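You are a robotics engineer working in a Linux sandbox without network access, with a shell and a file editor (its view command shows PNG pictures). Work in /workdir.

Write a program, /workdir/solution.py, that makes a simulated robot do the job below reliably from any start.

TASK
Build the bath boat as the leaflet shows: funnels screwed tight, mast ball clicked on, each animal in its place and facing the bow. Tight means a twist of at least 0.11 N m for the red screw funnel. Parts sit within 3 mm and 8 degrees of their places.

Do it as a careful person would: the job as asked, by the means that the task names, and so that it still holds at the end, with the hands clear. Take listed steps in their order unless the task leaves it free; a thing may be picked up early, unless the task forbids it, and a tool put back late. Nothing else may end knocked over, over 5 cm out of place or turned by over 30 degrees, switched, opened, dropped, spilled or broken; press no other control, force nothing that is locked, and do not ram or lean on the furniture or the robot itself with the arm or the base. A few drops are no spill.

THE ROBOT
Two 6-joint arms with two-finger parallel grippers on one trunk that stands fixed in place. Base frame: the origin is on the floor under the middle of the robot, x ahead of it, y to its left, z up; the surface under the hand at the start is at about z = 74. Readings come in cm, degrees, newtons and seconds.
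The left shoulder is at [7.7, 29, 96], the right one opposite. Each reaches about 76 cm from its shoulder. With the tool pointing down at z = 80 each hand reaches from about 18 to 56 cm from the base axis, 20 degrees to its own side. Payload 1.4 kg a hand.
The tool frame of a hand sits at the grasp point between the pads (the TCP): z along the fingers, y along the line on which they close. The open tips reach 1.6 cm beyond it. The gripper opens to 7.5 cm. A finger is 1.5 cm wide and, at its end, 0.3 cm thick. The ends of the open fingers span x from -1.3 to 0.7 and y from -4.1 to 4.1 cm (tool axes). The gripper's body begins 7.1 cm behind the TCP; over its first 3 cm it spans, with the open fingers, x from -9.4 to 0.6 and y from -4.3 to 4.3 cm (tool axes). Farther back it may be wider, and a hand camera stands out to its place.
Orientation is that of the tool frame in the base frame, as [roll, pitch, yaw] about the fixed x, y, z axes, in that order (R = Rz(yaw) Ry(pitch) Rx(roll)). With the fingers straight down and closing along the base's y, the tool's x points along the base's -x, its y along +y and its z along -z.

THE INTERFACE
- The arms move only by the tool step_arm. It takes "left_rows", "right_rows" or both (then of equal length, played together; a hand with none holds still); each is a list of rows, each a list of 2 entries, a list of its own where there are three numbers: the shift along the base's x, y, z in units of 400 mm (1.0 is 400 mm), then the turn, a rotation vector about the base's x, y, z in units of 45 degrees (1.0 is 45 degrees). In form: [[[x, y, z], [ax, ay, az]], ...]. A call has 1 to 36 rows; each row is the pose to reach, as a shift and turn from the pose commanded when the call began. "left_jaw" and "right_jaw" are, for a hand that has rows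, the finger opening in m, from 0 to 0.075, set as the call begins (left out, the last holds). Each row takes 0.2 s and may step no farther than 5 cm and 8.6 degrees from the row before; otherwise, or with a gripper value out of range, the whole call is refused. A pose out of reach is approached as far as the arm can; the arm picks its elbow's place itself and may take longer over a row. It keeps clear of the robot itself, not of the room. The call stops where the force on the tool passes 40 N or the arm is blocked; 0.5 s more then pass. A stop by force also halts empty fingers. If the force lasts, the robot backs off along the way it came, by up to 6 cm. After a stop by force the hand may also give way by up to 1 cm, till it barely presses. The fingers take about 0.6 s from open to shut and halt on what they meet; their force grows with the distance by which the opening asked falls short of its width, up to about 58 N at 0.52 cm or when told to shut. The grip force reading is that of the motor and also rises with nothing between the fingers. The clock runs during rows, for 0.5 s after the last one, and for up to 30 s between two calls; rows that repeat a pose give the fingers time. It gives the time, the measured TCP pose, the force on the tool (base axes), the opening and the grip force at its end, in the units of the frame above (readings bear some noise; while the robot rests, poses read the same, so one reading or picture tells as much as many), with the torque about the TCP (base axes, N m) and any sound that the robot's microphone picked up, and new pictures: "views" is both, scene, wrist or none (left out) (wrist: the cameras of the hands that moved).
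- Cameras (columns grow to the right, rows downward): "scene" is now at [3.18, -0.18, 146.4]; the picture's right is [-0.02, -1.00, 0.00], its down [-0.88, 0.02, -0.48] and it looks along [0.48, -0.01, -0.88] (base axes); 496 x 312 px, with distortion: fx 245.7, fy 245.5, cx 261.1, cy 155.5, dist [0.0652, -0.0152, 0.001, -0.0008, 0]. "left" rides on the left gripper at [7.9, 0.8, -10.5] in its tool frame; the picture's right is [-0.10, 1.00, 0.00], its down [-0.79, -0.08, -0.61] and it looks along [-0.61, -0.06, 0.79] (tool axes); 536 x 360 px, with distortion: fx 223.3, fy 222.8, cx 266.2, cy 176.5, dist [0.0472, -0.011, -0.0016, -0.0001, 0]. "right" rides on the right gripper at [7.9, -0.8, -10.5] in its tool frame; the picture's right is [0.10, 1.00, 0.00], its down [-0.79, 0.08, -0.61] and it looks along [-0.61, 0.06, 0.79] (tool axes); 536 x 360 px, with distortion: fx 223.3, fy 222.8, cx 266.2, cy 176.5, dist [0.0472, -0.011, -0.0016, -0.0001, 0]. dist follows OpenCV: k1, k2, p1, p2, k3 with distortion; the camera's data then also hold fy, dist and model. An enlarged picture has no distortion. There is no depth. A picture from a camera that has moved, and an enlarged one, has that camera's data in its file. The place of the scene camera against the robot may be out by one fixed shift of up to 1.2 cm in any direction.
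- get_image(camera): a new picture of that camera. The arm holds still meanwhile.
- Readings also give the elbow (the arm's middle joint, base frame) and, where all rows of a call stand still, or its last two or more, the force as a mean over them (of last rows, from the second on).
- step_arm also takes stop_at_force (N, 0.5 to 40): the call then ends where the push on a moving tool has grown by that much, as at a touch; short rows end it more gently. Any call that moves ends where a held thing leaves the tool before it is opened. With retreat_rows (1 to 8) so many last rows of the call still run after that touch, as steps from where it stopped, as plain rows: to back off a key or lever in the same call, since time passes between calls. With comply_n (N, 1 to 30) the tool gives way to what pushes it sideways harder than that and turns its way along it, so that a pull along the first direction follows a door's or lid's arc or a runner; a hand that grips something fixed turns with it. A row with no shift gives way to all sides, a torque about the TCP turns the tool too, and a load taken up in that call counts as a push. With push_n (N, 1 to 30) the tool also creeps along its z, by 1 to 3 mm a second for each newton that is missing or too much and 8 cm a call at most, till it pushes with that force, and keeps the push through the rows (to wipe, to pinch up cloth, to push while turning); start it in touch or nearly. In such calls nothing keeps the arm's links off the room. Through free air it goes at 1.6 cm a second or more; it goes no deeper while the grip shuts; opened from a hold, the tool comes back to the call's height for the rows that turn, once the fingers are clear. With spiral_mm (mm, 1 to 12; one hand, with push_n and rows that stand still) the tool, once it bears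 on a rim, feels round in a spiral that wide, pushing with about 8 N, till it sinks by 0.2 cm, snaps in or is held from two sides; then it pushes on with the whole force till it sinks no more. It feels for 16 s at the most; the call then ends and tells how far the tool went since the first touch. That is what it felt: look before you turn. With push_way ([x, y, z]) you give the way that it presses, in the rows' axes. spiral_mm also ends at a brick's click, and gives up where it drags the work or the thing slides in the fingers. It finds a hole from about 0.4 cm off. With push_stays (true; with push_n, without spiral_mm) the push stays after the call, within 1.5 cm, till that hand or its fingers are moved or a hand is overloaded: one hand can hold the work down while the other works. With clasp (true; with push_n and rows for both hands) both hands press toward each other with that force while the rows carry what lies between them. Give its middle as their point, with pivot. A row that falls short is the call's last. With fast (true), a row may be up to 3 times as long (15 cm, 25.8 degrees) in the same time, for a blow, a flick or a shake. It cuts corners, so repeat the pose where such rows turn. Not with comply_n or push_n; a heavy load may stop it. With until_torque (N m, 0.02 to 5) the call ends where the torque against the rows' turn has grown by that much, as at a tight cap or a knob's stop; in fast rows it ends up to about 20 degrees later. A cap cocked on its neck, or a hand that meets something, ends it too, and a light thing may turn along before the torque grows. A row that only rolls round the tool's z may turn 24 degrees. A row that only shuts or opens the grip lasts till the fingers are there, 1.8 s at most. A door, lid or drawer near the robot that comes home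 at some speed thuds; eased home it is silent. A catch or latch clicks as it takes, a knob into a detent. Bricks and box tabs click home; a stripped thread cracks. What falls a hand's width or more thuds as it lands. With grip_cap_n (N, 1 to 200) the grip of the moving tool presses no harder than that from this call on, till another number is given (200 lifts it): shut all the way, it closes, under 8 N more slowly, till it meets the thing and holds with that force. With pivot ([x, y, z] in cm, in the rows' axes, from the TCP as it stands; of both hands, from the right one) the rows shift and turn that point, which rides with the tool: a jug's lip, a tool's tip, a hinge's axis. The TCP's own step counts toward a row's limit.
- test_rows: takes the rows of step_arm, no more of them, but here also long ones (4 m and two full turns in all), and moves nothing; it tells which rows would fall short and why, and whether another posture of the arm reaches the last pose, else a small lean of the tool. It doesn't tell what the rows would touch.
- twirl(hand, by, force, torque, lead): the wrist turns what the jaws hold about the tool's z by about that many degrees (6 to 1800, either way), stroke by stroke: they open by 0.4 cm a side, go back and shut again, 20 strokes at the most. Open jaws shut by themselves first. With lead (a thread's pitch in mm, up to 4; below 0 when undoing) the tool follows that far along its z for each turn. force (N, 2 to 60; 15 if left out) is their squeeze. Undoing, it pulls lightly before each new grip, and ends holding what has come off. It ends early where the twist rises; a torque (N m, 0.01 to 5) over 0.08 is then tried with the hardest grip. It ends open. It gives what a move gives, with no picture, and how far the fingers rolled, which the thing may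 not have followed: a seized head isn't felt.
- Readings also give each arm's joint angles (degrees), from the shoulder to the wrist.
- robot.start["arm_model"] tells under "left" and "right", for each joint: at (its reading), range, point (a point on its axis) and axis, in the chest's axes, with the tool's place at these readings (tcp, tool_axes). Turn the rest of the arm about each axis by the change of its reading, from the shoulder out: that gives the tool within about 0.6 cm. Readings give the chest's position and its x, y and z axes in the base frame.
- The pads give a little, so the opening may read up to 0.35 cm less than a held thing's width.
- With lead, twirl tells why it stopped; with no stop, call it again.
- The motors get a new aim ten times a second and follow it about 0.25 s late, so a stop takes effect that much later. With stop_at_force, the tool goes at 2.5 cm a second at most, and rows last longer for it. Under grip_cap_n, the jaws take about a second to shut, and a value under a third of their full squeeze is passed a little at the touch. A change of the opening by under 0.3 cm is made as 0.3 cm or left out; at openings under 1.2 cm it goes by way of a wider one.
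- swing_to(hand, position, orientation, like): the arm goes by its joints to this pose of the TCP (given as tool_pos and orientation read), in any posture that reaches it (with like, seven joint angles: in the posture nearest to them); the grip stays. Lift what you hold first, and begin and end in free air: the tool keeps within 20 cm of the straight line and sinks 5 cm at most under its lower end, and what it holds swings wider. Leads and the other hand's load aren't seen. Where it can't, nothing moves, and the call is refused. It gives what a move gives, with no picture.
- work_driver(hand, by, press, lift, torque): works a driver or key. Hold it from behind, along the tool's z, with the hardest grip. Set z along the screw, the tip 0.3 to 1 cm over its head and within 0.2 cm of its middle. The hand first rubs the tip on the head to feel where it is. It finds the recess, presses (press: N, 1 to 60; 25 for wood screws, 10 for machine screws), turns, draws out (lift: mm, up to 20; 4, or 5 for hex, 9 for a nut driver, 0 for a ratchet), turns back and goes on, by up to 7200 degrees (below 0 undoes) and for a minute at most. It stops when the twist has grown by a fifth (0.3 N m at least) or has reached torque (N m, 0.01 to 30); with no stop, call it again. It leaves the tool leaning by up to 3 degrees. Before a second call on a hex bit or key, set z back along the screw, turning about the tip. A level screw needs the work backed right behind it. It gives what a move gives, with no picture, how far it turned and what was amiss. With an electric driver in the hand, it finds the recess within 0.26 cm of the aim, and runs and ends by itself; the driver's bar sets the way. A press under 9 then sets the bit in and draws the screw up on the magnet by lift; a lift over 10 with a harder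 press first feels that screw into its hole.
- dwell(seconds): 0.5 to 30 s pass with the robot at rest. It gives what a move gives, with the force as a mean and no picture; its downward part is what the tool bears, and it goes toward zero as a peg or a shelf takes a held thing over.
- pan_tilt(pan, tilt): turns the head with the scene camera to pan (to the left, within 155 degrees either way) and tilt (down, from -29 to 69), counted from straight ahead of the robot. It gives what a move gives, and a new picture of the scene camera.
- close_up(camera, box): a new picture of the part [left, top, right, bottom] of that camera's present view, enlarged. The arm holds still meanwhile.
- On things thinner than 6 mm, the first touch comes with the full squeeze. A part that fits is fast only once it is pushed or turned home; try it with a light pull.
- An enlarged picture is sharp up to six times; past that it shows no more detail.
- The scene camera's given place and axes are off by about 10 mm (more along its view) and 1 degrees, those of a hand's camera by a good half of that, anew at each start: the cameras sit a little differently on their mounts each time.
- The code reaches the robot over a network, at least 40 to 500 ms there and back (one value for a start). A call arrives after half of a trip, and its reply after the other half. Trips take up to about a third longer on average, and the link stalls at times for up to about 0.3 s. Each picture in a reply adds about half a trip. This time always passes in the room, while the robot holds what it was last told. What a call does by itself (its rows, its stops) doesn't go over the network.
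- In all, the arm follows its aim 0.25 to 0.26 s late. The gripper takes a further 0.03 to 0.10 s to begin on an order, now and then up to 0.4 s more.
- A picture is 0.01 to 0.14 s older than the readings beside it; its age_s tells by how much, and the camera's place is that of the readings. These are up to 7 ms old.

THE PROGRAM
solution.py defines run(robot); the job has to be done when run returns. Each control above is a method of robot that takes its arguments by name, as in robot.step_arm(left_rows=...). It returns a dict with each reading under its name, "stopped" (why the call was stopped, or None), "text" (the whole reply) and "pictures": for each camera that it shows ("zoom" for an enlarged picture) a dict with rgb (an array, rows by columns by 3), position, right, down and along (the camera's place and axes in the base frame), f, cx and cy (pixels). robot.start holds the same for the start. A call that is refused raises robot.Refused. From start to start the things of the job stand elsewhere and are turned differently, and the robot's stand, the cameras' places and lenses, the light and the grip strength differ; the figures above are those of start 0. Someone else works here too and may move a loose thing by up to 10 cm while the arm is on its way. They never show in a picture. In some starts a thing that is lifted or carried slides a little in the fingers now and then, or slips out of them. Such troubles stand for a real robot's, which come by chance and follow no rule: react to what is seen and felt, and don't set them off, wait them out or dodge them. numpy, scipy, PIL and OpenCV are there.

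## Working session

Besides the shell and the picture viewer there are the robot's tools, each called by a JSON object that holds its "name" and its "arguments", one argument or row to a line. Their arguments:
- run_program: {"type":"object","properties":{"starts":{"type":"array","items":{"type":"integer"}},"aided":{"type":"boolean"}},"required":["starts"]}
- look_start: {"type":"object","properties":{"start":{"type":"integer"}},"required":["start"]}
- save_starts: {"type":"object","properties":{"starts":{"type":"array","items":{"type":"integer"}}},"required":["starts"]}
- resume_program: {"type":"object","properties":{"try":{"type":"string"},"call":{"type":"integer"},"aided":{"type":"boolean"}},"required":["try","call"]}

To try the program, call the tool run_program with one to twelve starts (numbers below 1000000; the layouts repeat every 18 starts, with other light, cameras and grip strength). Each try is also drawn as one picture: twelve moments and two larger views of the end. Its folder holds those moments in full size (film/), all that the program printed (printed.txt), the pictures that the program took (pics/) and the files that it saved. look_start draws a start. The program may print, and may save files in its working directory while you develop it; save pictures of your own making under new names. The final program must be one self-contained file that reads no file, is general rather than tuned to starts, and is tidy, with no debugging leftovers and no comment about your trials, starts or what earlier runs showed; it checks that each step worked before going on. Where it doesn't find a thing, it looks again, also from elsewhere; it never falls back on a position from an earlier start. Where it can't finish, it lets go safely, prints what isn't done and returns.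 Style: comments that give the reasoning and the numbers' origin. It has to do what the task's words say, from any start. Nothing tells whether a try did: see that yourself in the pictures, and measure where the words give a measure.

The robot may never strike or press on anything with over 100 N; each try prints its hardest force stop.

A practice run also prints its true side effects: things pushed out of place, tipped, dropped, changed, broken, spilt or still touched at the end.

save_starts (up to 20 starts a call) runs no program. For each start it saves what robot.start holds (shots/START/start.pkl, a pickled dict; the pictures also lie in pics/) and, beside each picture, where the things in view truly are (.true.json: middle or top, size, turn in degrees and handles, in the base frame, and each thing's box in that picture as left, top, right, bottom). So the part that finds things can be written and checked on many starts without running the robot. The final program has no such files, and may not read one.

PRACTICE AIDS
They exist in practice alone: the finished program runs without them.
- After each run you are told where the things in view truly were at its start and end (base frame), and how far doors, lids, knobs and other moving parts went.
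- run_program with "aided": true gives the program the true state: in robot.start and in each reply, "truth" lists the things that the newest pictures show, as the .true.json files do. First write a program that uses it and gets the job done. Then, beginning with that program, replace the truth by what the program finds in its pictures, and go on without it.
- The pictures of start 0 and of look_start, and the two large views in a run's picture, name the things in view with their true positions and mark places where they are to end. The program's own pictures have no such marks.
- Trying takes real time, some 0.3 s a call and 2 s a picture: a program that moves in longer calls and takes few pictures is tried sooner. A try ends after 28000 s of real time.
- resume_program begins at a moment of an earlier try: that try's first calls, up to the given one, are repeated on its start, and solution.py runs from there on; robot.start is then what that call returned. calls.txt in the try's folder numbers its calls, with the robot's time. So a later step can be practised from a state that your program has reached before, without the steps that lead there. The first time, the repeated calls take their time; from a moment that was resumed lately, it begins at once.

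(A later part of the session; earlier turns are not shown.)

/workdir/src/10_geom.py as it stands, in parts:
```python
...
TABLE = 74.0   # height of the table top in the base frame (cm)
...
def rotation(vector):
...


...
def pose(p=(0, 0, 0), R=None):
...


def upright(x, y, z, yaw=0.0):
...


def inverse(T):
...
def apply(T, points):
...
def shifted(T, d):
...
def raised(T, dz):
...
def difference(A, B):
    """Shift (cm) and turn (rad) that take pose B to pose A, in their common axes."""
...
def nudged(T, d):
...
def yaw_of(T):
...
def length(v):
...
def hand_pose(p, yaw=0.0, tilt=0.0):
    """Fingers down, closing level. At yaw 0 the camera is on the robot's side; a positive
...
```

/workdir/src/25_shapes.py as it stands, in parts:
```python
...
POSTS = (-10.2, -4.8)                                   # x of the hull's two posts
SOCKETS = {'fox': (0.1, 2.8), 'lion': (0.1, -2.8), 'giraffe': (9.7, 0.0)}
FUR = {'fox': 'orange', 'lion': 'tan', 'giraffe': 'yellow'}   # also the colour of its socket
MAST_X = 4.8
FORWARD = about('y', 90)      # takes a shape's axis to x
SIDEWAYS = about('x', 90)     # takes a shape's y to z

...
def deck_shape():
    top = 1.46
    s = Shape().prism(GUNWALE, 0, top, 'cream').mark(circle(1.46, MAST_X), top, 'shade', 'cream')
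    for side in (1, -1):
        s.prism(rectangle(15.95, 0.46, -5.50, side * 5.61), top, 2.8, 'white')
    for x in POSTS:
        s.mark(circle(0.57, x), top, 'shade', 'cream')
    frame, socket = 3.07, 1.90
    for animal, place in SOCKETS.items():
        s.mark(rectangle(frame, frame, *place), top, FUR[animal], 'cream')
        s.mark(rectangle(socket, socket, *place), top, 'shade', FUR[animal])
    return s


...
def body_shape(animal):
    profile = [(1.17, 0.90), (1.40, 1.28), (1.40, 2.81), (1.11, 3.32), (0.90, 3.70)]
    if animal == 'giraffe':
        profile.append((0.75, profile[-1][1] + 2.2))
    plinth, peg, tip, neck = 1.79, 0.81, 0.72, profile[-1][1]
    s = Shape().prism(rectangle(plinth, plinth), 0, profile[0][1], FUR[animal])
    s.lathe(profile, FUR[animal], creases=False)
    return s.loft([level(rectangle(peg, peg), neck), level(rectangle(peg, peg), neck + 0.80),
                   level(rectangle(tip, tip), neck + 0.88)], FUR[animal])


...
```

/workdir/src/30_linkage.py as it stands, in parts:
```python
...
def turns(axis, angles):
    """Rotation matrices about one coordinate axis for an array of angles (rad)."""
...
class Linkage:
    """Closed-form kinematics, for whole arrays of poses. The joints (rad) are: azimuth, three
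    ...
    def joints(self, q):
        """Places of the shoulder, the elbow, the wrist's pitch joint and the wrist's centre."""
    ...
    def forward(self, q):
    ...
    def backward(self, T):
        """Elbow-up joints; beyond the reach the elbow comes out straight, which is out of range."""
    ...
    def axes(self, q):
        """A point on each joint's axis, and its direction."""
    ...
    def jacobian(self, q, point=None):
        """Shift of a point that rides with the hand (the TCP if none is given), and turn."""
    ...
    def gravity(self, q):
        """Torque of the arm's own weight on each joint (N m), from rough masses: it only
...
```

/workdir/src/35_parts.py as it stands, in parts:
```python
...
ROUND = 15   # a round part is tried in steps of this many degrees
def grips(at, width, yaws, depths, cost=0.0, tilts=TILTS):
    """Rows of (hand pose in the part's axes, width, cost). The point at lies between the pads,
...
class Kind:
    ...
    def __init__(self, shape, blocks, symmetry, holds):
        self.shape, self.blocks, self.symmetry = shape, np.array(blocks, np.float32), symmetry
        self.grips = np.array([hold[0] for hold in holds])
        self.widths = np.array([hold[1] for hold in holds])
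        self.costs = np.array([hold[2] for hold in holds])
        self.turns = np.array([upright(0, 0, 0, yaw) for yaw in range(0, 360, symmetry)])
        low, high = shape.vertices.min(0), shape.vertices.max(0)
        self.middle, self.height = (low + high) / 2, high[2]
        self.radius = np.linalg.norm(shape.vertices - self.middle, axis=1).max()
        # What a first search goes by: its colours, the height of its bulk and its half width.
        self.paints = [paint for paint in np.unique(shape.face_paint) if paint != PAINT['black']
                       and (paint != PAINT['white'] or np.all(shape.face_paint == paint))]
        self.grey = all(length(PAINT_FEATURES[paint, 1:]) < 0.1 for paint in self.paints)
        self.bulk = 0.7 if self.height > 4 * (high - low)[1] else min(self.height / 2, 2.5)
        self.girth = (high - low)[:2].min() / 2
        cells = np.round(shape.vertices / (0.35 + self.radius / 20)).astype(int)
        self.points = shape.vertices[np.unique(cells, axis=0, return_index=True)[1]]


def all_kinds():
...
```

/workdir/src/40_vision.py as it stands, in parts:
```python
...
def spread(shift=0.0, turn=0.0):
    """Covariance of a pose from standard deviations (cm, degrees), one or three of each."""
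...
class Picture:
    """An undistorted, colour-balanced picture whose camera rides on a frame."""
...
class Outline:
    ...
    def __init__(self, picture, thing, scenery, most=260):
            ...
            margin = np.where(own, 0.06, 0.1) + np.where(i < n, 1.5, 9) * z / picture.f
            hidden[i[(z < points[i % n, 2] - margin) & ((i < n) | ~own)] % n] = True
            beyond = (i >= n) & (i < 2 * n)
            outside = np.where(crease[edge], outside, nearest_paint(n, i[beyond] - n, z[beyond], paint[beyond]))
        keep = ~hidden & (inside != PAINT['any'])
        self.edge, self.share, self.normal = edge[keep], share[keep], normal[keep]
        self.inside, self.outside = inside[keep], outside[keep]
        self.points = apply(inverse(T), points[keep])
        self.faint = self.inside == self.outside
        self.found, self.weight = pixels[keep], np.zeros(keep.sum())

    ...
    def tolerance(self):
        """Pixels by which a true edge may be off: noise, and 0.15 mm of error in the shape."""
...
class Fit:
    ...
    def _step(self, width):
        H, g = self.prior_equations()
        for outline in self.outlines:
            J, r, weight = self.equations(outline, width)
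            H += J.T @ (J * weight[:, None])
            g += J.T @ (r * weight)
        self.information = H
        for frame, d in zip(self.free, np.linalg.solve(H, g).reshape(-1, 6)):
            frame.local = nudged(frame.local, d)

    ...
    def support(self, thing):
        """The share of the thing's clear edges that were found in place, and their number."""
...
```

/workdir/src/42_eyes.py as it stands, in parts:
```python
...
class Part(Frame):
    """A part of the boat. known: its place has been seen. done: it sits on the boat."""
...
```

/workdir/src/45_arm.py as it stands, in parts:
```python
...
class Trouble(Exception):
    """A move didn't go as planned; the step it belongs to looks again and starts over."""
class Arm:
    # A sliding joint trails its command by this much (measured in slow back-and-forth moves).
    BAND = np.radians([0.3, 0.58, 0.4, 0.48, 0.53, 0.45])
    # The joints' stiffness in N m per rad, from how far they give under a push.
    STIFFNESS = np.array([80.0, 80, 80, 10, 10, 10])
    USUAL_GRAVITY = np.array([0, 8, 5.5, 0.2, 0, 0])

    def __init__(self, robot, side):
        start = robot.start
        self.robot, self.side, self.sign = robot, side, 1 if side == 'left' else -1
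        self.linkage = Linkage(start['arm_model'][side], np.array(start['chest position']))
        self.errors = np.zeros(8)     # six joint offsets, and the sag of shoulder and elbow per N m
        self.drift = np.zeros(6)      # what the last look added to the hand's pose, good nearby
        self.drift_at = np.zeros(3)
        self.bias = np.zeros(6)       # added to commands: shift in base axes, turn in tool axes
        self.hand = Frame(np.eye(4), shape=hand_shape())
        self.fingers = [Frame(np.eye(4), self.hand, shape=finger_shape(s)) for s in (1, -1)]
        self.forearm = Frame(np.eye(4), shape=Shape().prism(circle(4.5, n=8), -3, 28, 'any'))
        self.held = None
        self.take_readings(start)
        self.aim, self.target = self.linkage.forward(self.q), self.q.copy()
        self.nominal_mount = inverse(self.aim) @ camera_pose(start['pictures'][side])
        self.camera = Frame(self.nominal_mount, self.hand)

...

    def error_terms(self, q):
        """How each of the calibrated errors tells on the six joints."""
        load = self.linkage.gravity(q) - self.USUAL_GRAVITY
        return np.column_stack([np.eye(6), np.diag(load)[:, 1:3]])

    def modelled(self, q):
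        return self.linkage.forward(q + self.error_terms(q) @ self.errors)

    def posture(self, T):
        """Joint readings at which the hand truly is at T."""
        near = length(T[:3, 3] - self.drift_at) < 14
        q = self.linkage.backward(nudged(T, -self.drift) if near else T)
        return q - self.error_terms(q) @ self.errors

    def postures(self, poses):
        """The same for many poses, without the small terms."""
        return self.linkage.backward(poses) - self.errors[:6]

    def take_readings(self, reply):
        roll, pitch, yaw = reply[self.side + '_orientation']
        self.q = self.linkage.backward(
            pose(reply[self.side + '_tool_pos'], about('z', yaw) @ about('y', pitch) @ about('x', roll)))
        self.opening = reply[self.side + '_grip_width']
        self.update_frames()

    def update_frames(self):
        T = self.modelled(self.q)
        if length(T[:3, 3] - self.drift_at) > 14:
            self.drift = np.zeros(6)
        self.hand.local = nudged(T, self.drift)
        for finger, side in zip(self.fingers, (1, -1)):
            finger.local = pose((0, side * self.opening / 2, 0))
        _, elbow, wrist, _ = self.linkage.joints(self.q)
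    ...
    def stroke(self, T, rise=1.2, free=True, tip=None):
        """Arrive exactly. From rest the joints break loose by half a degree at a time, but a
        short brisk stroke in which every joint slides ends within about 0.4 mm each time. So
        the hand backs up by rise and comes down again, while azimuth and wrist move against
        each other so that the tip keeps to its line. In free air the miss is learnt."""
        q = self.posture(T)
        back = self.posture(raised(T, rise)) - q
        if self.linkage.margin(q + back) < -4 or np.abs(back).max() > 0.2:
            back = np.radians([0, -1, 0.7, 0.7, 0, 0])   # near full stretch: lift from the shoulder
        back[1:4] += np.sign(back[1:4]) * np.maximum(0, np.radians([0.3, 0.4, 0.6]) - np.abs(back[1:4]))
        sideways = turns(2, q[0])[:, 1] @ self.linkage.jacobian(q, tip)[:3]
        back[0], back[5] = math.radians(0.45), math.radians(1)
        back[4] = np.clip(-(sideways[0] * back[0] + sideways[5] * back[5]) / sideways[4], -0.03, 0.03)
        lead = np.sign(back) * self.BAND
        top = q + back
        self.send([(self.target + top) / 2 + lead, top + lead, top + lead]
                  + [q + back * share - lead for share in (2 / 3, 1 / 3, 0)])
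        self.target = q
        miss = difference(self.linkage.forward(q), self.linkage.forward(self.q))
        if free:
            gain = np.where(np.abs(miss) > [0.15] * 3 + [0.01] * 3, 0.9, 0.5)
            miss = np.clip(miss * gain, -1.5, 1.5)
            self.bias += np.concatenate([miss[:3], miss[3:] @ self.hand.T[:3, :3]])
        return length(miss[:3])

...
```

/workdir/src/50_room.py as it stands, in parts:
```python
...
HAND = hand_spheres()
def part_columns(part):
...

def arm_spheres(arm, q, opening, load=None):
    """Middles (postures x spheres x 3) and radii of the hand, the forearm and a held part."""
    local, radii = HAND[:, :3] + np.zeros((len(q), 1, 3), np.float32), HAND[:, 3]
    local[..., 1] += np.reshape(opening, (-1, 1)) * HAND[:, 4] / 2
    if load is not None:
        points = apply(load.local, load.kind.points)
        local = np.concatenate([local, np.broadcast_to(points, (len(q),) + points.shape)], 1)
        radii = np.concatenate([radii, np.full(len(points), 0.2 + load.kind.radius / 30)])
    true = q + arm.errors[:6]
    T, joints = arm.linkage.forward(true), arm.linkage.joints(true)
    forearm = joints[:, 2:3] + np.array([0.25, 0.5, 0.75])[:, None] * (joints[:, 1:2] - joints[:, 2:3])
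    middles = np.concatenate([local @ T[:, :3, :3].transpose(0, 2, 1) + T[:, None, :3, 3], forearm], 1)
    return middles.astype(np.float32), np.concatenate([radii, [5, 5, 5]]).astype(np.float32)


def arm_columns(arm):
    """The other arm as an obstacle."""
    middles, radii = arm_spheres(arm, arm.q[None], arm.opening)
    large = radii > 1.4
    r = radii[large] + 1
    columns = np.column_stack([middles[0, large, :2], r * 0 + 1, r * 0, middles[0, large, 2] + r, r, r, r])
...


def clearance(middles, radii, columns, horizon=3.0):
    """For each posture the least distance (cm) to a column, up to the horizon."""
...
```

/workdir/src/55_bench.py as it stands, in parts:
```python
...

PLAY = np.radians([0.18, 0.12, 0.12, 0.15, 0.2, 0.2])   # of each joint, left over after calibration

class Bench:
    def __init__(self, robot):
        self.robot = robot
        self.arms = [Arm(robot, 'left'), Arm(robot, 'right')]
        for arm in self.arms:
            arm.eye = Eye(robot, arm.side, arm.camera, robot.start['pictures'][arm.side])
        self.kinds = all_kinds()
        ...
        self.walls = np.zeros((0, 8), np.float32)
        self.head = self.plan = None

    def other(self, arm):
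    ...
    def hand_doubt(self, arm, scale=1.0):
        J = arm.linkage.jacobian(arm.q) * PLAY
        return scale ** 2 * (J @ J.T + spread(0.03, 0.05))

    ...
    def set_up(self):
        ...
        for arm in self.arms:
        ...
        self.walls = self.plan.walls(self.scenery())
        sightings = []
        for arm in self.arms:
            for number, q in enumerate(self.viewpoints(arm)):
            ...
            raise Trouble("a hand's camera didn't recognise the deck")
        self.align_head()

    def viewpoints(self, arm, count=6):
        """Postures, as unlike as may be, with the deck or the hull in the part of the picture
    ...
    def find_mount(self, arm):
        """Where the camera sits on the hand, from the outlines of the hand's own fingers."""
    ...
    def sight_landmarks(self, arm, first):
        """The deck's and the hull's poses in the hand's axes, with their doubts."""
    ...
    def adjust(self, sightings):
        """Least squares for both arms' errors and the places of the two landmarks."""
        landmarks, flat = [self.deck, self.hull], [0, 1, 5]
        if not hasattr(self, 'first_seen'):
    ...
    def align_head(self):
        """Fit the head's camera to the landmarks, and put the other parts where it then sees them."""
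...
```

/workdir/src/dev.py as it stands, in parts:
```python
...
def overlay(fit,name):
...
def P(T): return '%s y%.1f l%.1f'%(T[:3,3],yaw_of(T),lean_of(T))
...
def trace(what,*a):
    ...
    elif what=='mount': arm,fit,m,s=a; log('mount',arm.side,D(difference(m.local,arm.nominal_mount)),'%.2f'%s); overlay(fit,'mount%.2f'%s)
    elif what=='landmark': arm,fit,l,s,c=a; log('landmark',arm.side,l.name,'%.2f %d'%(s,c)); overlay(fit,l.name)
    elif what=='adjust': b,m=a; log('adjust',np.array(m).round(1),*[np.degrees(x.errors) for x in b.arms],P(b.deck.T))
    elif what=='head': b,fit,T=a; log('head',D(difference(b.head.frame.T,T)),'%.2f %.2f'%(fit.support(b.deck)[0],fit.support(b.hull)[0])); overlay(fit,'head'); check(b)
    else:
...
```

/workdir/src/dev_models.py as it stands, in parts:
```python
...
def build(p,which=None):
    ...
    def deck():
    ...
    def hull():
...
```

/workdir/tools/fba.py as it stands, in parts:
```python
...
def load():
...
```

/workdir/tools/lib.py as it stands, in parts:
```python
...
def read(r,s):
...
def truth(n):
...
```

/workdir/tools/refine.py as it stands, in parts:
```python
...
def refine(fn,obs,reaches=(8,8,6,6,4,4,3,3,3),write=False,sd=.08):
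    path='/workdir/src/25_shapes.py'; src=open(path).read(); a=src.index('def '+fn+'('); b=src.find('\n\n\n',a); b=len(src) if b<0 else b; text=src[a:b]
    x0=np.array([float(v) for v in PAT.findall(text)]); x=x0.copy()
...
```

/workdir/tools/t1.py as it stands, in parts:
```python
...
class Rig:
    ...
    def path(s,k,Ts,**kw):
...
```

```bash
cd /workdir; cat > tools/t13.py <<'E'
from lib import *
import lib
lib.trace=lambda *a:0
K=all_kinds(); OUT=[]
class R: pass
for n in(2,3,8,13):
    log,shots,st=pickle.load(open(f'runs/009_start{n}/data.pkl','rb')); R.start=st; B=Bench(R)
    for k,T in map(true_pose,truth(n)):
        for p in(B.hull,B.deck):
            if p.name==k: p.local=T; p.known=True
    for arm in B.arms:
        own=[s for s in shots if s['tag']=='own' and s['cam']==arm.side]; seq=iter([own[6],own[7],own[10],own[11]]); cur=[None]
        def jaws(o,r): cur[0]=next(seq); arm.take_readings(cur[0]['r'])
        arm.set_jaws=jaws; arm.eye.whole=lambda:Picture(cur[0],arm.camera,arm.eye.balance); arm.eye.zoom=lambda *a:Picture(next(seq),arm.camera,arm.eye.balance)
        B.find_mount(arm); S=[]
        for s in shots:
            if s['tag']=='cal' and s['cam']==arm.side:
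                cur[0]=s; arm.take_readings(s['r']); z=B.sight_landmarks(arm,not S)
                if z and not S: arm.errors[:6]=arm.linkage.backward(z[0][2][0][0].T@inverse(z[0][2][0][1]))-arm.q
                S+=[(q,[(l.name,l.T,Z,C) for l,Z,C in seen]) for _,q,seen in z]
        print(n,arm.side,len(S),difference(arm.camera.local,arm.nominal_mount)[:3]); OUT.append((n,arm.side,st['arm_model'][arm.side],S))
pickle.dump(OUT,open('sight.pkl','wb'))
E
python tools/t13.py
cat > tools/t14.py <<'E'
from lib import *
from scipy.optimize import least_squares
OUT=pickle.load(open('sight.pkl','rb')); PL=np.radians([.18,.12,.12,.15,.2,.2])
def solve(L,S,use):
    sd=np.r_[[3]*6,[.3]*3,[1]*3,[.5]*3,[.5]*3,[.5]*3,[.1]*4]*np.r_[[1]*6,np.repeat(use[:5],3),[1]*4].clip(1e-4)
    links=L.links.copy()
    def res(x):
        R=[]; L.links=links+x[15:18]
        for q,seen in S:
            g=L.gravity(q)-[0,8,5.5,.2,0,0]; dq=x[:6].copy(); dq[1:4]+=x[6:9]*g[1:4]
            H=shifted(L.forward(q+np.radians(dq)),x[12:15])@pose(x[9:12],rotation(np.radians(x[18:21])))
            r=[];G=[];C=np.zeros((6*len(seen),)*2)
            for k,(nm,T,Z,c) in enumerate(seen):
                e=x[21:23] if nm=='deck' else x[23:25]; r+=list(difference(shifted(T,(*e,0)),H@Z)); G.append(L.jacobian(q,T[:3,3])*PL); C[6*k:6*k+6,6*k:6*k+6]=c+spread(.02,(0,0,.3))
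            G=np.vstack(G); R+=list(np.linalg.solve(np.linalg.cholesky(C+G@G.T),r))
        L.links=links; return np.r_[R,x/sd]
    s=least_squares(res,np.zeros(25),loss='soft_l1',x_scale=sd); return s.x,s.cost*2/(len(s.fun)-25)
for use in([1,0,0,0,0],[1,1,0,0,0],[1,0,1,0,0],[1,0,0,1,0],[1,0,0,0,1]):
    print(use)
    for n,side,model,S in OUT:
        x,c=solve(Linkage(model,np.array([0,0,96.])),S,use); print(' ',n,side[0],'%.2f'%c,x[:6],*[x[6+3*k:9+3*k] for k in range(5) if use[k]])
E
python tools/t14.py
```

```text
2 left 14 [-0.7  -0.58  0.61]
2 right 14 [ 0.32  0.05 -0.47]
3 left 14 [-0.21  0.36  0.68]
3 right 14 [-0.14  0.42 -0.13]
8 left 13 [ 0.65 -0.22 -0.88]
8 right 14 [ 0.67 -0.69 -0.07]
13 left 14 [0.05 0.18 0.1 ]
13 right 14 [0.02 0.03 0.66]
[1, 0, 0, 0, 0]
  2 l 0.32 [-0.46  0.28 -0.26  0.36 -2.27  0.92] [0.   0.08 0.22]
  2 r 0.45 [0.23 0.04 0.11 1.5  0.89 0.9 ] [0.03 0.06 0.27]
  3 l 0.35 [-0.44  1.27 -1.74  2.43 -2.95 -0.23] [ 0.04 -0.    0.05]
  3 r 0.37 [ 0.22 -1.15  1.01 -2.24  0.33  2.42] [ 0.1  -0.01  0.15]
  8 l 0.61 [-0.35 -1.51  1.95 -2.2  -0.22 -0.81] [0.12 0.17 0.26]
  8 r 0.46 [ 0.17 -1.09  1.46 -1.99 -0.66  0.14] [0.08 0.14 0.16]
  13 l 0.33 [ 0.84  0.58 -0.54  1.23  0.88  2.53] [0.03 0.12 0.28]
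  13 r 0.76 [-0.1   2.62 -1.9   6.26  1.96 -3.19] [-0.07  0.29  0.01]
[1, 1, 0, 0, 0]
  2 l 0.30 [-0.52  0.55 -0.01 -0.08 -2.3   0.84] [-0.02  0.04  0.03] [-0.    0.02 -0.28]
  2 r 0.44 [ 0.25 -0.05  0.1   1.57  0.88  0.91] [0.03 0.01 0.21] [ 0.01 -0.07  0.07]
  3 l 0.34 [-0.43  1.39 -1.53  2.14 -2.94 -0.21] [ 0.04 -0.02  0.02] [ 0.    0.01 -0.18]
  3 r 0.33 [ 0.34 -1.11  1.64 -2.84  0.34  2.52] [ 0.09 -0.05 -0.03] [ 0.02  0.01 -0.34]
  8 l 0.51 [-0.27 -1.42  2.77 -3.05 -0.24 -0.75] [0.11 0.15 0.06] [-0.09 -0.1  -0.41]
  8 r 0.44 [ 0.2  -0.93  1.73 -2.35 -0.64  0.16] [0.07 0.15 0.08] [-0.    0.01 -0.24]
  13 l 0.29 [ 0.76  0.52 -0.26  0.99  0.87  2.46] [0.02 0.18 0.09] [-0.07  0.14 -0.08]
  13 r 0.75 [-0.15  2.62 -2.48  6.81  1.95 -3.23] [-0.07  0.32  0.05] [0.1  0.   0.23]
[1, 0, 1, 0, 0]
  2 l 0.29 [-0.1  -0.13  0.69 -0.11 -2.21  1.2 ] [0.03 0.08 0.14] [-0.03 -0.39  0.2 ]
  2 r 0.31 [ 0.61 -0.6   0.61  1.61  0.88  1.12] [0.08 0.08 0.33] [ 0.86 -0.1  -0.14]
  3 l 0.28 [-0.81  0.51 -0.31  1.75 -2.99 -0.57] [ 0.08 -0.01  0.02] [0.6  0.06 0.16]
  3 r 0.20 [ 0.14 -0.2  -0.09 -2.05  0.35  2.39] [ 0.04 -0.01  0.15] [-1.03 -0.14  0.06]
  8 l 0.51 [-0.18 -0.47  0.23 -1.58 -0.18 -0.63] [0.03 0.18 0.2 ] [-0.51  0.38 -0.17]
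  8 r 0.33 [-0.13 -0.08  0.22 -1.68 -0.69  0.01] [0.04 0.1  0.08] [-0.77 -0.05  0.06]
  13 l 0.25 [0.23 0.21 0.01 1.01 0.88 2.01] [0.05 0.13 0.36] [0.54 0.3  0.03]
  13 r 0.36 [ 0.46  0.77 -0.21  6.43  1.96 -2.69] [0.03 0.16 0.06] [ 2.13  0.33 -0.34]
[1, 0, 0, 1, 0]
  2 l 0.29 [-0.47  0.44  0.33 -0.29 -2.28  0.91] [-0.02  0.03 -0.03] [ 0.1   0.06 -0.28]
  2 r 0.44 [ 0.18 -0.11  0.58  1.2   0.91  0.87] [0.05 0.08 0.17] [ 0.05  0.18 -0.11]
  3 l 0.30 [-0.37  1.4  -1.05  1.81 -2.95 -0.21] [ 0.01 -0.02  0.01] [ 0.27  0.05 -0.15]
  3 r 0.36 [ 0.25 -0.86  0.71 -2.21  0.33  2.44] [ 0.07 -0.    0.15] [ 0.03 -0.17  0.02]
  8 l 0.57 [-0.4  -0.24  0.79 -2.29 -0.25 -0.86] [0.01 0.09 0.21] [ 0.13 -0.61 -0.01]
  8 r 0.42 [ 0.26 -0.54  0.93 -2.02 -0.68  0.24] [0.06 0.03 0.14] [-0.11 -0.29 -0.15]
  13 l 0.31 [0.88 0.1  0.37 0.82 0.88 2.57] [0.05 0.14 0.19] [0.27 0.22 0.09]
  13 r 0.72 [-0.2   2.12 -0.94  5.81  1.98 -3.25] [-0.06  0.29 -0.07] [ 0.11  0.44 -0.12]
[1, 0, 0, 0, 1]
  2 l 0.29 [-0.43  0.42 -0.43  0.54 -2.22  0.97] [-0.    0.06  0.32] [-0.03 -0.27 -0.02]
  2 r 0.41 [ 0.3   0.19 -0.02  1.69  0.99  0.75] [0.02 0.03 0.19] [ 0.11 -0.32  0.24]
  3 l 0.34 [-0.42  1.35 -1.82  2.5  -2.9  -0.17] [0.04 0.02 0.06] [-0.04 -0.17 -0.03]
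  3 r 0.35 [ 0.24 -1.1   0.97 -2.18  0.35  2.6 ] [ 0.09 -0.01  0.18] [-0.   -0.2  -0.16]
  8 l 0.57 [-0.18 -1.38  1.79 -2.02 -0.02 -1.4 ] [0.14 0.15 0.17] [-0.19 -0.31  0.73]
  8 r 0.46 [ 0.18 -1.07  1.44 -1.96 -0.65  0.23] [0.08 0.14 0.17] [-0.   -0.05 -0.08]
  13 l 0.28 [ 0.75  0.77 -0.73  1.42  0.73  3.16] [0.01 0.09 0.28] [ 0.07 -0.35 -0.73]
  13 r 0.71 [-0.03  2.67 -1.91  6.4   1.88 -3.1 ] [-0.08  0.25  0.12] [-0.   -0.36  0.  ]
```

```bash
cd /workdir; cat > tools/t14.py <<'E'
from lib import *
from scipy.optimize import least_squares
OUT=pickle.load(open('sight.pkl','rb')); PL=np.radians([.18,.12,.12,.15,.2,.2])
def solve(L,S,use):
    sd=np.r_[[3]*6,[.2]*3,[2]*3,[2]*3,[3]*3,[1]*3,[.1]*4]*np.r_[[1]*6,np.repeat(use[:5],3),[1]*4].clip(1e-4)
    def res(x):
        R=[]
        for q,seen in S:
            g=L.gravity(q)-[0,8,5.5,.2,0,0]; dq=x[:6].copy(); dq[1:4]+=x[6:9]*g[1:4]
            H=shifted(L.forward(q+np.radians(dq)),x[9:12]+turns(2,q[0])@x[12:15]); H=nudged(H,np.r_[0,0,0,L.axes(q)[1][3:].T@np.radians(x[15:18])])
            H=pose(L.base,rotation(np.radians(x[18:21])))@pose(-L.base)@H
            r=[];G=[];C=np.zeros((6*len(seen),)*2)
            for k,(nm,T,Z,c) in enumerate(seen):
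                e=x[21:23] if nm=='deck' else x[23:25]; r+=list(difference(shifted(T,(*e,0)),H@Z)); G.append(L.jacobian(q,T[:3,3])*PL); C[6*k:6*k+6,6*k:6*k+6]=c+spread(.02,(0,0,.3))
            G=np.vstack(G); R+=list(np.linalg.solve(np.linalg.cholesky(C+G@G.T),r))
        return np.r_[R,x/sd]
    s=least_squares(res,np.zeros(25),loss='soft_l1',x_scale=sd); return s.x,s.cost*2/(len(s.fun)-25)
for use in([1,1,0,0,0],[1,0,1,0,0],[1,0,0,1,0],[1,1,0,1,0],[1,1,0,0,1]):
    Z=[(n,side[0],*solve(Linkage(model,np.array([0,0,96.])),S,use)) for n,side,model,S in OUT]; print(use,'%.3f'%np.mean([z[3] for z in Z]))
    if use[1] and not use[4]:
      for n,s,x,c in Z: print(' ',n,s,'%.2f'%c,x[:6],*[x[6+3*k:9+3*k] for k in range(5) if use[k]])
E
python tools/t14.py
```

```text
[1, 1, 0, 0, 0] 0.304
  2 l 0.29 [-0.05 -0.18  0.89 -0.23 -2.2   1.25] [0.04 0.07 0.09] [-0.03 -0.46  0.26]
  2 r 0.30 [ 0.65 -0.68  0.54  1.75  0.88  1.15] [0.08 0.09 0.22] [ 0.9  -0.12 -0.22]
  3 l 0.27 [-0.86  0.48 -0.2   1.67 -3.   -0.61] [ 0.08 -0.    0.01] [0.65 0.08 0.19]
  3 r 0.18 [ 0.14 -0.09 -0.14 -2.1   0.36  2.4 ] [0.03 0.01 0.09] [-1.08 -0.16  0.1 ]
  8 l 0.50 [-0.12 -0.42 -0.25 -1.19 -0.18 -0.57] [0.02 0.11 0.1 ] [-0.58  0.4  -0.35]
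  8 r 0.32 [-0.16  0.05  0.14 -1.71 -0.69 -0.01] [0.04 0.07 0.06] [-0.83 -0.05  0.11]
  13 l 0.25 [0.19 0.22 0.12 0.89 0.88 1.97] [0.04 0.12 0.27] [0.57 0.33 0.08]
  13 r 0.32 [ 0.5   0.5  -0.3   6.79  1.96 -2.66] [0.05 0.1  0.06] [ 2.21  0.38 -0.54]
[1, 0, 1, 0, 0] 0.415
[1, 0, 0, 1, 0] 0.425
[1, 1, 0, 1, 0] 0.285
  2 l 0.27 [ 0.06 -0.34  1.08 -0.64 -1.56  1.32] [0.06 0.1  0.09] [-0.01 -0.34  0.22] [ 0.39 -0.64  0.02]
  2 r 0.30 [ 0.66 -0.66  0.66  1.66  0.95  0.62] [0.08 0.06 0.19] [ 0.87 -0.09 -0.17] [-0.05 -0.06  0.54]
  3 l 0.26 [-0.7   0.29 -0.19  1.6  -2.39 -0.58] [ 0.08 -0.02 -0.  ] [0.65 0.14 0.04] [ 0.25 -0.58  0.15]
  3 r 0.18 [ 0.1  -0.05 -0.17 -2.09  0.07  2.74] [0.03 0.03 0.08] [-1.05 -0.22  0.12] [-0.01  0.3  -0.37]
  8 l 0.46 [ 0.13 -0.13 -0.3  -1.05  0.46 -1.47] [0.03 0.07 0.09] [-0.51  0.41 -0.21] [-0.34 -0.7   1.13]
  8 r 0.30 [-0.21 -0.14  0.24 -2.   -1.03 -0.24] [0.05 0.09 0.04] [-0.86 -0.15  0.02] [0.37 0.34 0.19]
  13 l 0.22 [ 0.28 -0.36  0.65  0.26  1.29  2.87] [0.06 0.25 0.14] [ 0.53  0.37 -0.01] [ 0.66 -0.46 -0.78]
  13 r 0.30 [ 0.38  0.46 -0.05  6.51  1.12 -2.68] [0.04 0.11 0.09] [ 2.33  0.28 -0.46] [ 0.03  0.82 -0.22]
[1, 1, 0, 0, 1] 0.260
```

```bash
cd /workdir; python - <<'E'
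s=open('tools/t14.py').read()
s=s[:s.index('for use in')].replace("[3]*6,[.2]*3,[2]*3","[.7]*3,[3]*3,[.1]*3,[2]*3")+'''
for use in([1,1,0,0,1],[0,1,0,0,1]):
    Z=[(n,side[0],*solve(Linkage(model,np.array([0,0,96.])),S,use)) for n,side,model,S in OUT]; print(use,'%.3f'%np.mean([z[3] for z in Z]))
    if use[0]:
      for n,s,x,c in Z: print(' ',n,s,'%.2f'%c,x[:6],*[x[6+3*k:9+3*k] for k in range(5) if use[k]])
'''
exec(s.replace('from lib','import sys; sys.path.insert(0,"tools")\nfrom lib'))
E
```

```text
[1, 1, 0, 0, 1] 0.271
  2 l 0.26 [-0.03 -0.1   0.5  -0.08 -1.67  1.01] [0.06 0.06 0.06] [ 0.01 -0.27  0.24] [ 0.59 -0.35 -0.07]
  2 r 0.29 [ 0.19 -0.02  0.26  1.89  0.95  1.09] [0.07 0.04 0.08] [ 0.8  -0.12 -0.32] [ 0.4  -0.39  0.4 ]
  3 l 0.24 [-0.28  0.65 -0.    1.73 -2.59 -0.76] [ 0.07 -0.   -0.  ] [0.77 0.12 0.04] [ 0.13 -0.67 -0.61]
  3 r 0.18 [ 0.04  0.04 -0.1  -2.14  0.34  2.39] [0.03 0.02 0.03] [-1.08 -0.15  0.11] [ 0.05 -0.13  0.08]
  8 l 0.44 [-0.01  0.08 -0.15 -1.4   0.34 -0.57] [0.03 0.03 0.03] [-0.59  0.43 -0.25] [ 0.22 -0.74 -0.03]
  8 r 0.26 [-0.03 -0.12  0.03 -1.64 -1.24  0.22] [0.06 0.04 0.04] [-0.72 -0.2   0.13] [-0.66 -0.27 -0.07]
  13 l 0.24 [0.07 0.61 0.21 0.73 1.23 1.92] [0.05 0.08 0.14] [0.58 0.38 0.12] [ 0.13 -0.56  0.14]
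  13 r 0.25 [ 0.2   0.58 -0.17  6.79  1.22 -2.39] [0.03 0.06 0.05] [ 2.39  0.24 -0.61] [-0.44 -0.79  0.43]
[0, 1, 0, 0, 1] 0.288
```

```bash
cd /workdir; python - <<'E'
p='/workdir/src/45_arm.py'; s=open(p).read()
def rep(a,b):
    global s
    assert a in s,a; s=s.replace(a,b)
rep("""        self.errors = np.zeros(8)     # six joint offsets, and the sag of shoulder and elbow per N m
""","""        self.errors = self.USUAL_ERRORS.copy()
""")
rep("""    USUAL_GRAVITY = np.array([0, 8, 5.5, 0.2, 0, 0])
""","""    USUAL_GRAVITY = np.array([0, 8, 5.5, 0.2, 0, 0])
    # What calibration finds: six joint offsets, the sag of shoulder and elbow per N m, and the
    # shift (cm) and tilt of the arm's foot. Their usual values, and how far they may be off.
    USUAL_ERRORS = np.radians([0] * 6 + [0.05, 0.05] + [0] * 5)
    ERROR_SPREAD = np.concatenate([np.radians([0.5, 0.5, 0.5, 3, 3, 3, 0.03, 0.04]), (1.2, 0.5, 0.4), (0.01, 0.01)])
""")
a=s.index("    def error_terms"); b=s.index("    def take_readings")
s=s[:a]+'''    def error_terms(self, q):
        """How the offsets and the sag tell on the six joints."""
        load = self.linkage.gravity(q) - self.USUAL_GRAVITY
        return np.column_stack([np.eye(6), np.diag(load)[:, 1:3]])

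    def footing(self):
        base = self.linkage.base
        return pose(base + self.errors[8:11], rotation((*self.errors[11:], 0))) @ pose(-base)

    def modelled(self, q):
        return self.footing() @ self.linkage.forward(q + self.error_terms(q) @ self.errors[:8])

    def jacobian(self, q, point=None):
        """The linkage's, for the true arm and a true point."""
        return self.linkage.jacobian(q + self.errors[:6], point if point is None else point - self.errors[8:11])

    def error_jacobian(self, q, point):
        """How each calibrated error moves a point that rides with the hand."""
        tilts = np.vstack([np.cross(np.eye(3)[:2], point - self.linkage.base).T, np.eye(3)[:, :2]])
        return np.column_stack([self.jacobian(q, point) @ self.error_terms(q), np.eye(6)[:, :3], tilts])

    def posture(self, T):
        """Joint readings at which the hand truly is at T."""
        near = length(T[:3, 3] - self.drift_at) < 14
        q = self.linkage.backward(inverse(self.footing()) @ (nudged(T, -self.drift) if near else T))
        return q - self.error_terms(q) @ self.errors[:8]

    def postures(self, poses):
        """The same for many poses, without the small terms."""
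        return self.linkage.backward(inverse(self.footing()) @ poses) - self.errors[:6]

'''+s[b:]
rep("sideways = turns(2, q[0])[:, 1] @ self.linkage.jacobian(q, tip)[:3]","sideways = turns(2, q[0])[:, 1] @ self.jacobian(q, tip)[:3]")
open(p,'w').write(s)
p='/workdir/src/50_room.py'; s=open(p).read()
rep("T, joints = arm.linkage.forward(true), arm.linkage.joints(true)","T, joints = arm.footing() @ arm.linkage.forward(true), apply(arm.footing(), arm.linkage.joints(true))")
open(p,'w').write(s)
p='/workdir/src/55_bench.py'; s=open(p).read()
rep("J = arm.linkage.jacobian(arm.q) * PLAY","J = arm.jacobian(arm.q) * PLAY")
a=s.index("        landmarks, flat = "); b=s.index("        for arm in self.arms:\n            arm.update_frames()")
s=s[:a]+'''        landmarks, flat, m = [self.deck, self.hull], [0, 1, 5], len(Arm.ERROR_SPREAD)
        prior = np.concatenate([Arm.ERROR_SPREAD] * 2 + [(1.2, 1.2, 0.015)] * 2)
        for _ in range(4):
            now = np.concatenate([arm.errors - Arm.USUAL_ERRORS for arm in self.arms]
                                 + [difference(a.local, b)[flat] for a, b in zip(landmarks, self.first_seen)])
            H, g, misses = np.diag(prior ** -2.0), -now / prior ** 2, []
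            for arm, q, seen in sightings:
                hand, n = arm.modelled(q), 6 * len(seen)
                r, J, C = np.zeros(n), np.zeros((n, len(prior))), np.zeros((n, n))
                columns = m * self.arms.index(arm) + np.arange(m)
                for k, (landmark, relative, doubt) in enumerate(seen):
                    rows, T = slice(6 * k, 6 * k + 6), hand @ relative
                    r[rows], C[rows, rows] = difference(landmark.T, T), doubt
                    J[rows, columns] = arm.error_jacobian(q, T[:3, 3])
                    J[rows, 2 * m + 3 * landmarks.index(landmark) + np.arange(3)] = -np.eye(6)[:, flat]
                play = J[:, columns[:6]] * PLAY
                W = np.linalg.inv(C + play @ play.T)
                misses.append(r @ W @ r / n)
                W /= 1 + misses[-1] / 4   # a bad sighting counts less
                H, g = H + J.T @ W @ J, g + J.T @ W @ r
            step = np.linalg.solve(H, g)
            for arm, change in zip(self.arms, step[:2 * m].reshape(2, m)):
                arm.errors = arm.errors + change
            for landmark, change in zip(landmarks, step[2 * m:].reshape(2, 3)):
                landmark.local = nudged(landmark.local, np.eye(6)[:, flat] @ change)
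'''+s[b:]
rep("        sightings = []\n","        self.first_seen = [self.deck.local, self.hull.local]\n        sightings = []\n")
rep("self.head = self.plan = None","self.head = self.plan = self.first_seen = None")
rep("count=6","count=7")
rep("np.radians([0.18, 0.12, 0.12, 0.15, 0.2, 0.2])","np.radians([0.12, 0.08, 0.08, 0.12, 0.15, 0.15])")
open(p,'w').write(s)
p='/workdir/src/dev.py'; s=open(p).read()
rep("""elif what=='adjust': b,m=a; log('adjust',np.array(m).round(1),*[np.degrees(x.errors) for x in b.arms],P(b.deck.T))""","""elif what=='adjust': a[0].misses=a[1]""")
rep("""b,fit,T=a; log('head'""","""b,fit,T=a; log('adjust',np.array(b.misses).round(1),*[x.errors*([57.3]*8+[1]*3+[57.3]*2) for x in b.arms]); log('head'""")
rep("""arm,fit,l,s,c=a; log('landmark',arm.side,l.name,'%.2f %d'%(s,c)); overlay(fit,l.name)""","""arm,fit,l,s,c=a; s<.6 and c>100 and (log('landmark',arm.side,l.name,'%.2f %d'%(s,c)),overlay(fit,l.name))""")
open(p,'w').write(s)
E
```

```text
(no output)
```

```bash
cd /workdir; python - <<'E'
p='/workdir/src/50_room.py'; s=open(p).read()
def rep(a,b):
    global s
    assert a in s,a; s=s.replace(a,b)
a=s.index("def arm_spheres"); b=s.index("def arm_columns")
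s=s[:a]+'''def hand_middles(T, opening):
    """The middles of the hand's spheres at many poses: poses x spheres x 3."""
    local = HAND[:, :3] + np.zeros((len(T), 1, 3))
    local[..., 1] += np.reshape(opening, (-1, 1)) * HAND[:, 4] / 2
    return local @ T[:, :3, :3].transpose(0, 2, 1) + T[:, None, :3, 3]


def arm_spheres(arm, q, opening, load=None):
    """Middles and radii of the hand, the forearm and a held part, at many postures."""
    true = q + arm.errors[:6]
    T, joints = arm.footing() @ arm.linkage.forward(true), apply(arm.footing(), arm.linkage.joints(true))
    forearm = joints[:, 2:3] + np.array([0.25, 0.5, 0.75])[:, None] * (joints[:, 1:2] - joints[:, 2:3])
    middles, radii = [hand_middles(T, opening), forearm], [HAND[:, 3], [5, 5, 5]]
    if load is not None:
        middles.append(apply(load.local, load.kind.points) @ T[:, :3, :3].transpose(0, 2, 1) + T[:, None, :3, 3])
        radii.append(np.full(len(load.kind.points), 0.1))
    return np.concatenate(middles, 1).astype(np.float32), np.concatenate(radii).astype(np.float32)


'''+s[b:]
open(p,'w').write(s)

p='/workdir/src/35_parts.py'; s=open(p).read()
rep("""        cells = np.round(shape.vertices / (0.35 + self.radius / 20)).astype(int)
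        self.points = shape.vertices[np.unique(cells, axis=0, return_index=True)[1]]""","""        # Points along its edges stand for it where distances are checked.
        points = np.linspace(*shape.vertices[shape.edges.T], 13).reshape(-1, 3)
        cells = np.round(points / (0.7 + self.radius / 12)).astype(int)
        self.points = points[np.unique(cells, axis=0, return_index=True)[1]]""")
open(p,'w').write(s)

p='/workdir/src/40_vision.py'; s=open(p).read()
rep("""        self.faint = self.inside == self.outside
""","""        self.faint, self.border = self.inside == self.outside, ~crease[self.edge]
""")
rep("""            H += J.T @ (J * weight[:, None])
            g += J.T @ (r * weight)
""","""            # Blur or the model may make a whole outline too wide: that much is not read as depth.
            rim = weight * outline.border
            wider = J.T @ rim / (rim.sum() + (0.7 * outline.tolerance()) ** -2)
            H += J.T @ (J * weight[:, None]) - np.outer(wider, J.T @ rim)
            g += J.T @ (r * weight) - wider * (rim @ r)
""")
open(p,'w').write(s)
E
cat > src/60_planner.py <<'E'
# --------------------------------------------------------------------------
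# Choosing the arm and the grip
# --------------------------------------------------------------------------

SPARE = 0.7     # room (cm) beside each finger on the way to a part
RELEASE = 0.45  # and when it is let go


class Seat:
    """Where a part goes: a pose on its support (None: the table), and the height over that
    pose at which it first meets what it goes into or over."""

    def __init__(self, support, local, entry=0.0):
        self.support, self.local, self.entry = support, local, entry

    @property
    def T(self):
        return self.local if self.support is None else self.support.T @ self.local


def drop_bad_grips(kind):
    """Keeps the grips in which the open hand touches neither the table nor the part itself."""
    columns = part_columns(Part('', kind))
    middles = hand_middles(kind.grips, kind.widths + 2 * RELEASE)
    good = (clearance(middles, HAND[:, 3], columns) > 0) & ((middles[..., 2] - HAND[:, 3]).min(1) > 0.02)
    kind.grips, kind.widths, kind.costs = kind.grips[good], kind.widths[good], kind.costs[good]


def posture_costs(arm, poses, openings, columns, rise):
    """What speaks against each hand pose (inf: it can't be taken). The hand must also get
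    to rise (cm) above it."""
    q, above = arm.postures(poses), poses.copy()
    above[..., 2, 3] += rise
    above = arm.postures(above)
    margin = np.minimum(arm.linkage.margin(q), arm.linkage.margin(above))
    costs, good = np.full(margin.shape, np.inf), margin > 0
    if good.any():
        room = clearance(*arm_spheres(arm, q[good], np.broadcast_to(openings, good.shape)[good]), columns, 1.5)
        # A nearly straight elbow is imprecise, and so is a wrist bent far to the side.
        costs[good] = (np.where(room < 0.12, np.inf, 2.5 * (1.5 - room) ** 2) + np.maximum(0, 1 - margin[good] / 8)
                       + np.maximum(0, 35 - np.degrees(above[good, 2])) / 8 + q[good, 4] ** 2
                       + 0.1 * q[good, 5] ** 2)
    return costs


def grip_costs(arm, kind, T, columns, spare, rise=0.0):
    """For each of the kind's grips at pose T: the least cost over the turns that leave the
    part as it is, and that turn."""
    costs = posture_costs(arm, T @ kind.turns[:, None] @ kind.grips, np.minimum(kind.widths + 2 * spare, 7.5),
                          columns, rise)
    return costs.min(0), costs.argmin(0)


class Planner(Bench):
    def __init__(self, robot):
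        super().__init__(robot)
        for kind in self.kinds.values():
            drop_bad_grips(kind)

    def free_arms(self):
        return [arm for arm in self.arms if arm.held is None]

    def pick_costs(self, arm, part, T):
        columns = self.columns(arm, [part], self.other(arm).held is not None)
        costs, turns = grip_costs(arm, part.kind, T, columns, SPARE)
        return costs + part.kind.costs, turns

    def place_costs(self, arm, part, seat, without=()):
        columns = self.columns(arm, [part, *without], self.other(arm).held is not None)
        return grip_costs(arm, part.kind, seat.T, columns, RELEASE, seat.entry + 1)[0]

    def best_grip(self, part, seat, arms, without=()):
        """Cost, arm, hand pose in the part's axes, and width of the grip that suits both ends."""
        options = []
        for arm in arms:
            costs, turns = self.pick_costs(arm, part, part.T)
            costs = costs + self.place_costs(arm, part, seat, without)
            k = costs.argmin()
            options.append((costs[k], arm, part.kind.turns[turns[k]] @ part.kind.grips[k], part.kind.widths[k]))
        return min(options, key=lambda option: option[0])

    def free_places(self, part, xs, ys, yaws, without=()):
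        """Poses on the table where the part could stand, and its distances from the others."""
        poses = np.array([upright(x, y, TABLE, yaw) for x in xs for y in ys for yaw in yaws])
        points = part.kind.points[part.kind.points[:, 2] < 6]
        points = (points @ poses[:, :3, :3].transpose(0, 2, 1) + poses[:, None, :3, 3]).astype(np.float32)
        columns = np.vstack([self.columns(arm, [part, *without], False) for arm in self.arms[:1]])
        room = clearance(points, np.zeros(points.shape[1], np.float32), columns, 5)
        good = (room > 1) & (poses[:, 0, 3] > self.front + min(part.kind.girth, 4.5))
        return poses[good], room[good]

    def stopover(self, part, seat, arms, without=()):
        """Where to put a part down and take it anew if no one grip suits both ends."""
        kind = part.kind
        yaws = [0] if kind.symmetry == ROUND else range(0, kind.symmetry, 15)
        poses, room = self.free_places(part, np.arange(self.front, 56, 2.5), np.arange(-42, 43, 3.0), yaws)
        order = np.argsort(np.random.default_rng(0).uniform(0, 2, len(poses)) - room)[:70]
        first = {arm: self.pick_costs(arm, part, part.T)[0] for arm in self.free_arms()}
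        last = {arm: self.place_costs(arm, part, seat, without) for arm in arms}
        best = (np.inf, None)
        for T in poses[order]:
            stop = Seat(None, T)
            cost = min((costs + self.place_costs(arm, part, stop)).min() for arm, costs in first.items())
            if cost < best[0]:
                cost += min((costs + self.pick_costs(arm, part, T)[0]).min() for arm, costs in last.items())
                best = min(best, (cost, stop), key=lambda option: option[0])
        return best

    def building_site(self):
        """Where the deck lies now, or close by: broadside on, with the stern to the left,
        and near enough for the hands to come down straight on the mast's top."""
        x, y = self.deck.T[:2, 3]
        poses, room = self.free_places(self.hull, x + np.arange(-4, 12), y + np.arange(-10, 11, 1.5),
                                       (-102, -96, -90, -84, -78), [self.deck])
        if not len(poses):
            raise Trouble('there is no room to build the boat')
        costs = (0.25 * np.abs(poses[:, 0, 3] - 35) + 0.1 * np.abs(poses[:, 1, 3]) + 2 * np.abs(poses[:, 0, 0])
                 + 0.35 * (5 - room) ** 2)
        return Seat(None, poses[costs.argmin()])

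    def seat(self, part):
        hull, deck = self.hull, self.deck
        placed = {other.name: other for other in self.parts if other.done}
        second = part.name in placed
        animal, _, piece = part.name.partition(' ')
        if piece == 'body':
            return Seat(deck, upright(*SOCKETS[animal], DECK_TOP - SOCKET_DEPTH), SOCKET_DEPTH)
        if piece == 'head':
            body = placed[animal + ' body']
            return Seat(body, pose((0, 0, body.kind.height - PEG)), PEG)
        if part.name == 'mast':
            return Seat(deck, pose((MAST_X, 0, DECK_TOP - SOCKET_DEPTH)), SOCKET_DEPTH)
        if part.name in ('buoy', 'pennant', 'ball'):
            z = {'buoy': 1.44 + 1.18 * second, 'pennant': 8.38, 'ball': 11.5}[part.name]
            return Seat(placed['mast'], pose((0, 0, z)), 12.7 - z)
        if part.name == 'ballast':
            return Seat(hull, pose((1.57, 0, 0.4)), 0.8)
        if part.name == 'wheel':
            return Seat(hull, pose((-16.8, 0, 1.06)), 1.72)
        x, z = {'deck': (0, 4.5), 'cabin': (-7.5, 4.5 + DECK_TOP), 'roof': (-7.5, 8.5 + DECK_TOP),
                'funnel': (POSTS[not second], 9.5 + DECK_TOP)}[part.name]
        return Seat(hull, pose((x, 0, z)), 12.3 - z)
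E
python - <<'E'
p='/workdir/src/25_shapes.py'; s=open(p).read()
s=s.replace("MAST_X = 4.8\n","MAST_X = 4.8\nDECK_TOP, SOCKET_DEPTH, PEG = 1.46, 0.9, 0.88            # PEG: height of a body's square neck peg\n").replace("    top = 1.46\n","    top = DECK_TOP\n").replace("neck + 0.88","neck + PEG")
open(p,'w').write(s)
p='/workdir/src/55_bench.py'; s=open(p).read()
s=s.replace("        self.align_head()\n","        self.align_head()\n        self.front = min(part.points()[:, 0].min() for part in self.parts if part.known and not part.kind.grey)\n").replace("self.first_seen = None\n","self.first_seen = None\n        self.front = None   # the table reaches at least this near, since parts stood there\n")
open(p,'w').write(s)
E
cat > tools/t15.py <<'E'
from lib import *
import lib
lib.trace=lambda *a:0
class R: pass
ORDER=['wheel','ballast','deck','cabin','roof','funnel','funnel','mast','buoy','buoy','pennant','ball']+[a+' body' for a in('giraffe','fox','lion')]+[a+' head' for a in('giraffe','fox','lion')]
for n in map(int,sys.argv[1:] or range(18)):
    R.start=pickle.load(open(f'shots/{n}/start.pkl','rb')); B=Planner(R); t0=time.time()
    if n==0: print({k:len(v.grips) for k,v in B.kinds.items()})
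    for k,T in map(true_pose,truth(n)):
        p=next((p for p in B.parts if p.name==k and not p.known),None)
        if p: p.local=T; p.known=True
    for a in B.arms: a.q=a.target=a.linkage.backward(hand_pose((22,46*a.sign,98),45*a.sign,15)); a.update_frames()
    B.front=min(p.points()[:,0].min() for p in B.parts if p.known); site=B.building_site(); out=['site %s %.0f'%(site.T[:2,3].round(),yaw_of(site.T))]
    def tr(p,seat,arms,without=()):
        c,arm,G,w=B.best_grip(p,seat,arms,without)
        if c>7:
            c2,stop=B.stopover(p,seat,arms,without); out.append('%s %.0f stop %.0f'%(p.name,c,c2))
    tr(B.deck,Seat(None,raised(site.T,4.5),7.8),B.arms[1:],[B.hull]); B.deck.known=False
    tr(B.hull,site,B.arms[:1]); B.hull.local=site.T; B.hull.done=True
    for k in ORDER:
        p=next(p for p in B.parts if p.name==k and not p.done); seat=B.seat(p)
        if p.known: tr(p,seat,B.arms)
        p.local=seat.local; p.parent=seat.support; p.known=p.done=True
    print(n,'; '.join(out),'%.0fs'%(time.time()-t0))
E
python tools/t15.py
```

```text
{'hull': 314, 'deck': 40, 'wheel': 11, 'ballast': 19, 'cabin': 21, 'roof': 14, 'funnel': 20, 'mast': 11, 'buoy': 14, 'pennant': 186, 'ball': 18, 'fox body': 120, 'fox head': 248, 'lion body': 120, 'lion head': 38, 'giraffe body': 120, 'giraffe head': 248}
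0 site [35. -0.] -90; deck inf stop 0; fox head inf stop 5; lion head inf stop inf 7s
1 site [ 35. -10.] -90; buoy inf stop inf; lion head inf stop inf 2s
2 site [35. -5.] -90; lion head inf stop inf 2s
3 site [40.  0.] -90; ballast inf stop 4; buoy inf stop inf; fox body inf stop inf; giraffe head inf stop 4; lion head inf stop inf 6s
4 site [36. -2.] -90; pennant inf stop 3; fox body inf stop 4; fox head inf stop 4; lion head inf stop inf 6s
5 site [45.  2.] -90; cabin inf stop inf; giraffe body 8 stop 4; fox body inf stop inf; lion head inf stop inf 5s
6 site [36. -5.] -90; hull inf stop 3; buoy inf stop 4; fox body inf stop inf; fox head inf stop 6; lion head inf stop inf 7s
7 site [35. -0.] -90; buoy inf stop inf; pennant inf stop inf; giraffe head inf stop 4; lion head inf stop inf 5s
8 site [36.  2.] -90; lion head inf stop inf 2s
9 site [ 36. -19.] -96; buoy inf stop inf; giraffe head inf stop 3; fox head inf stop 3; lion head inf stop inf 5s
10 site [35. -2.] -78; lion head inf stop inf 2s
11 site [37. -4.] -78; hull inf stop 2; fox head inf stop 4; lion head inf stop inf 5s
12 site [38. -1.] -90; hull inf stop 2; giraffe head inf stop 2; fox head inf stop 4; lion head inf stop inf 7s
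13 site [35.  0.] -90; lion body inf stop inf; lion head inf stop inf 3s
14 site [39.  5.] -90; fox body inf stop inf; lion head inf stop inf 3s
15 site [42. -0.] -90; buoy inf stop inf; fox body inf stop inf; fox head inf stop 6; lion head inf stop inf 5s
16 site [37. -7.] -90; lion head inf stop inf 2s
17 site [34. -3.] -84; fox body inf stop 5; fox head inf stop inf; lion head inf stop inf 5s
```

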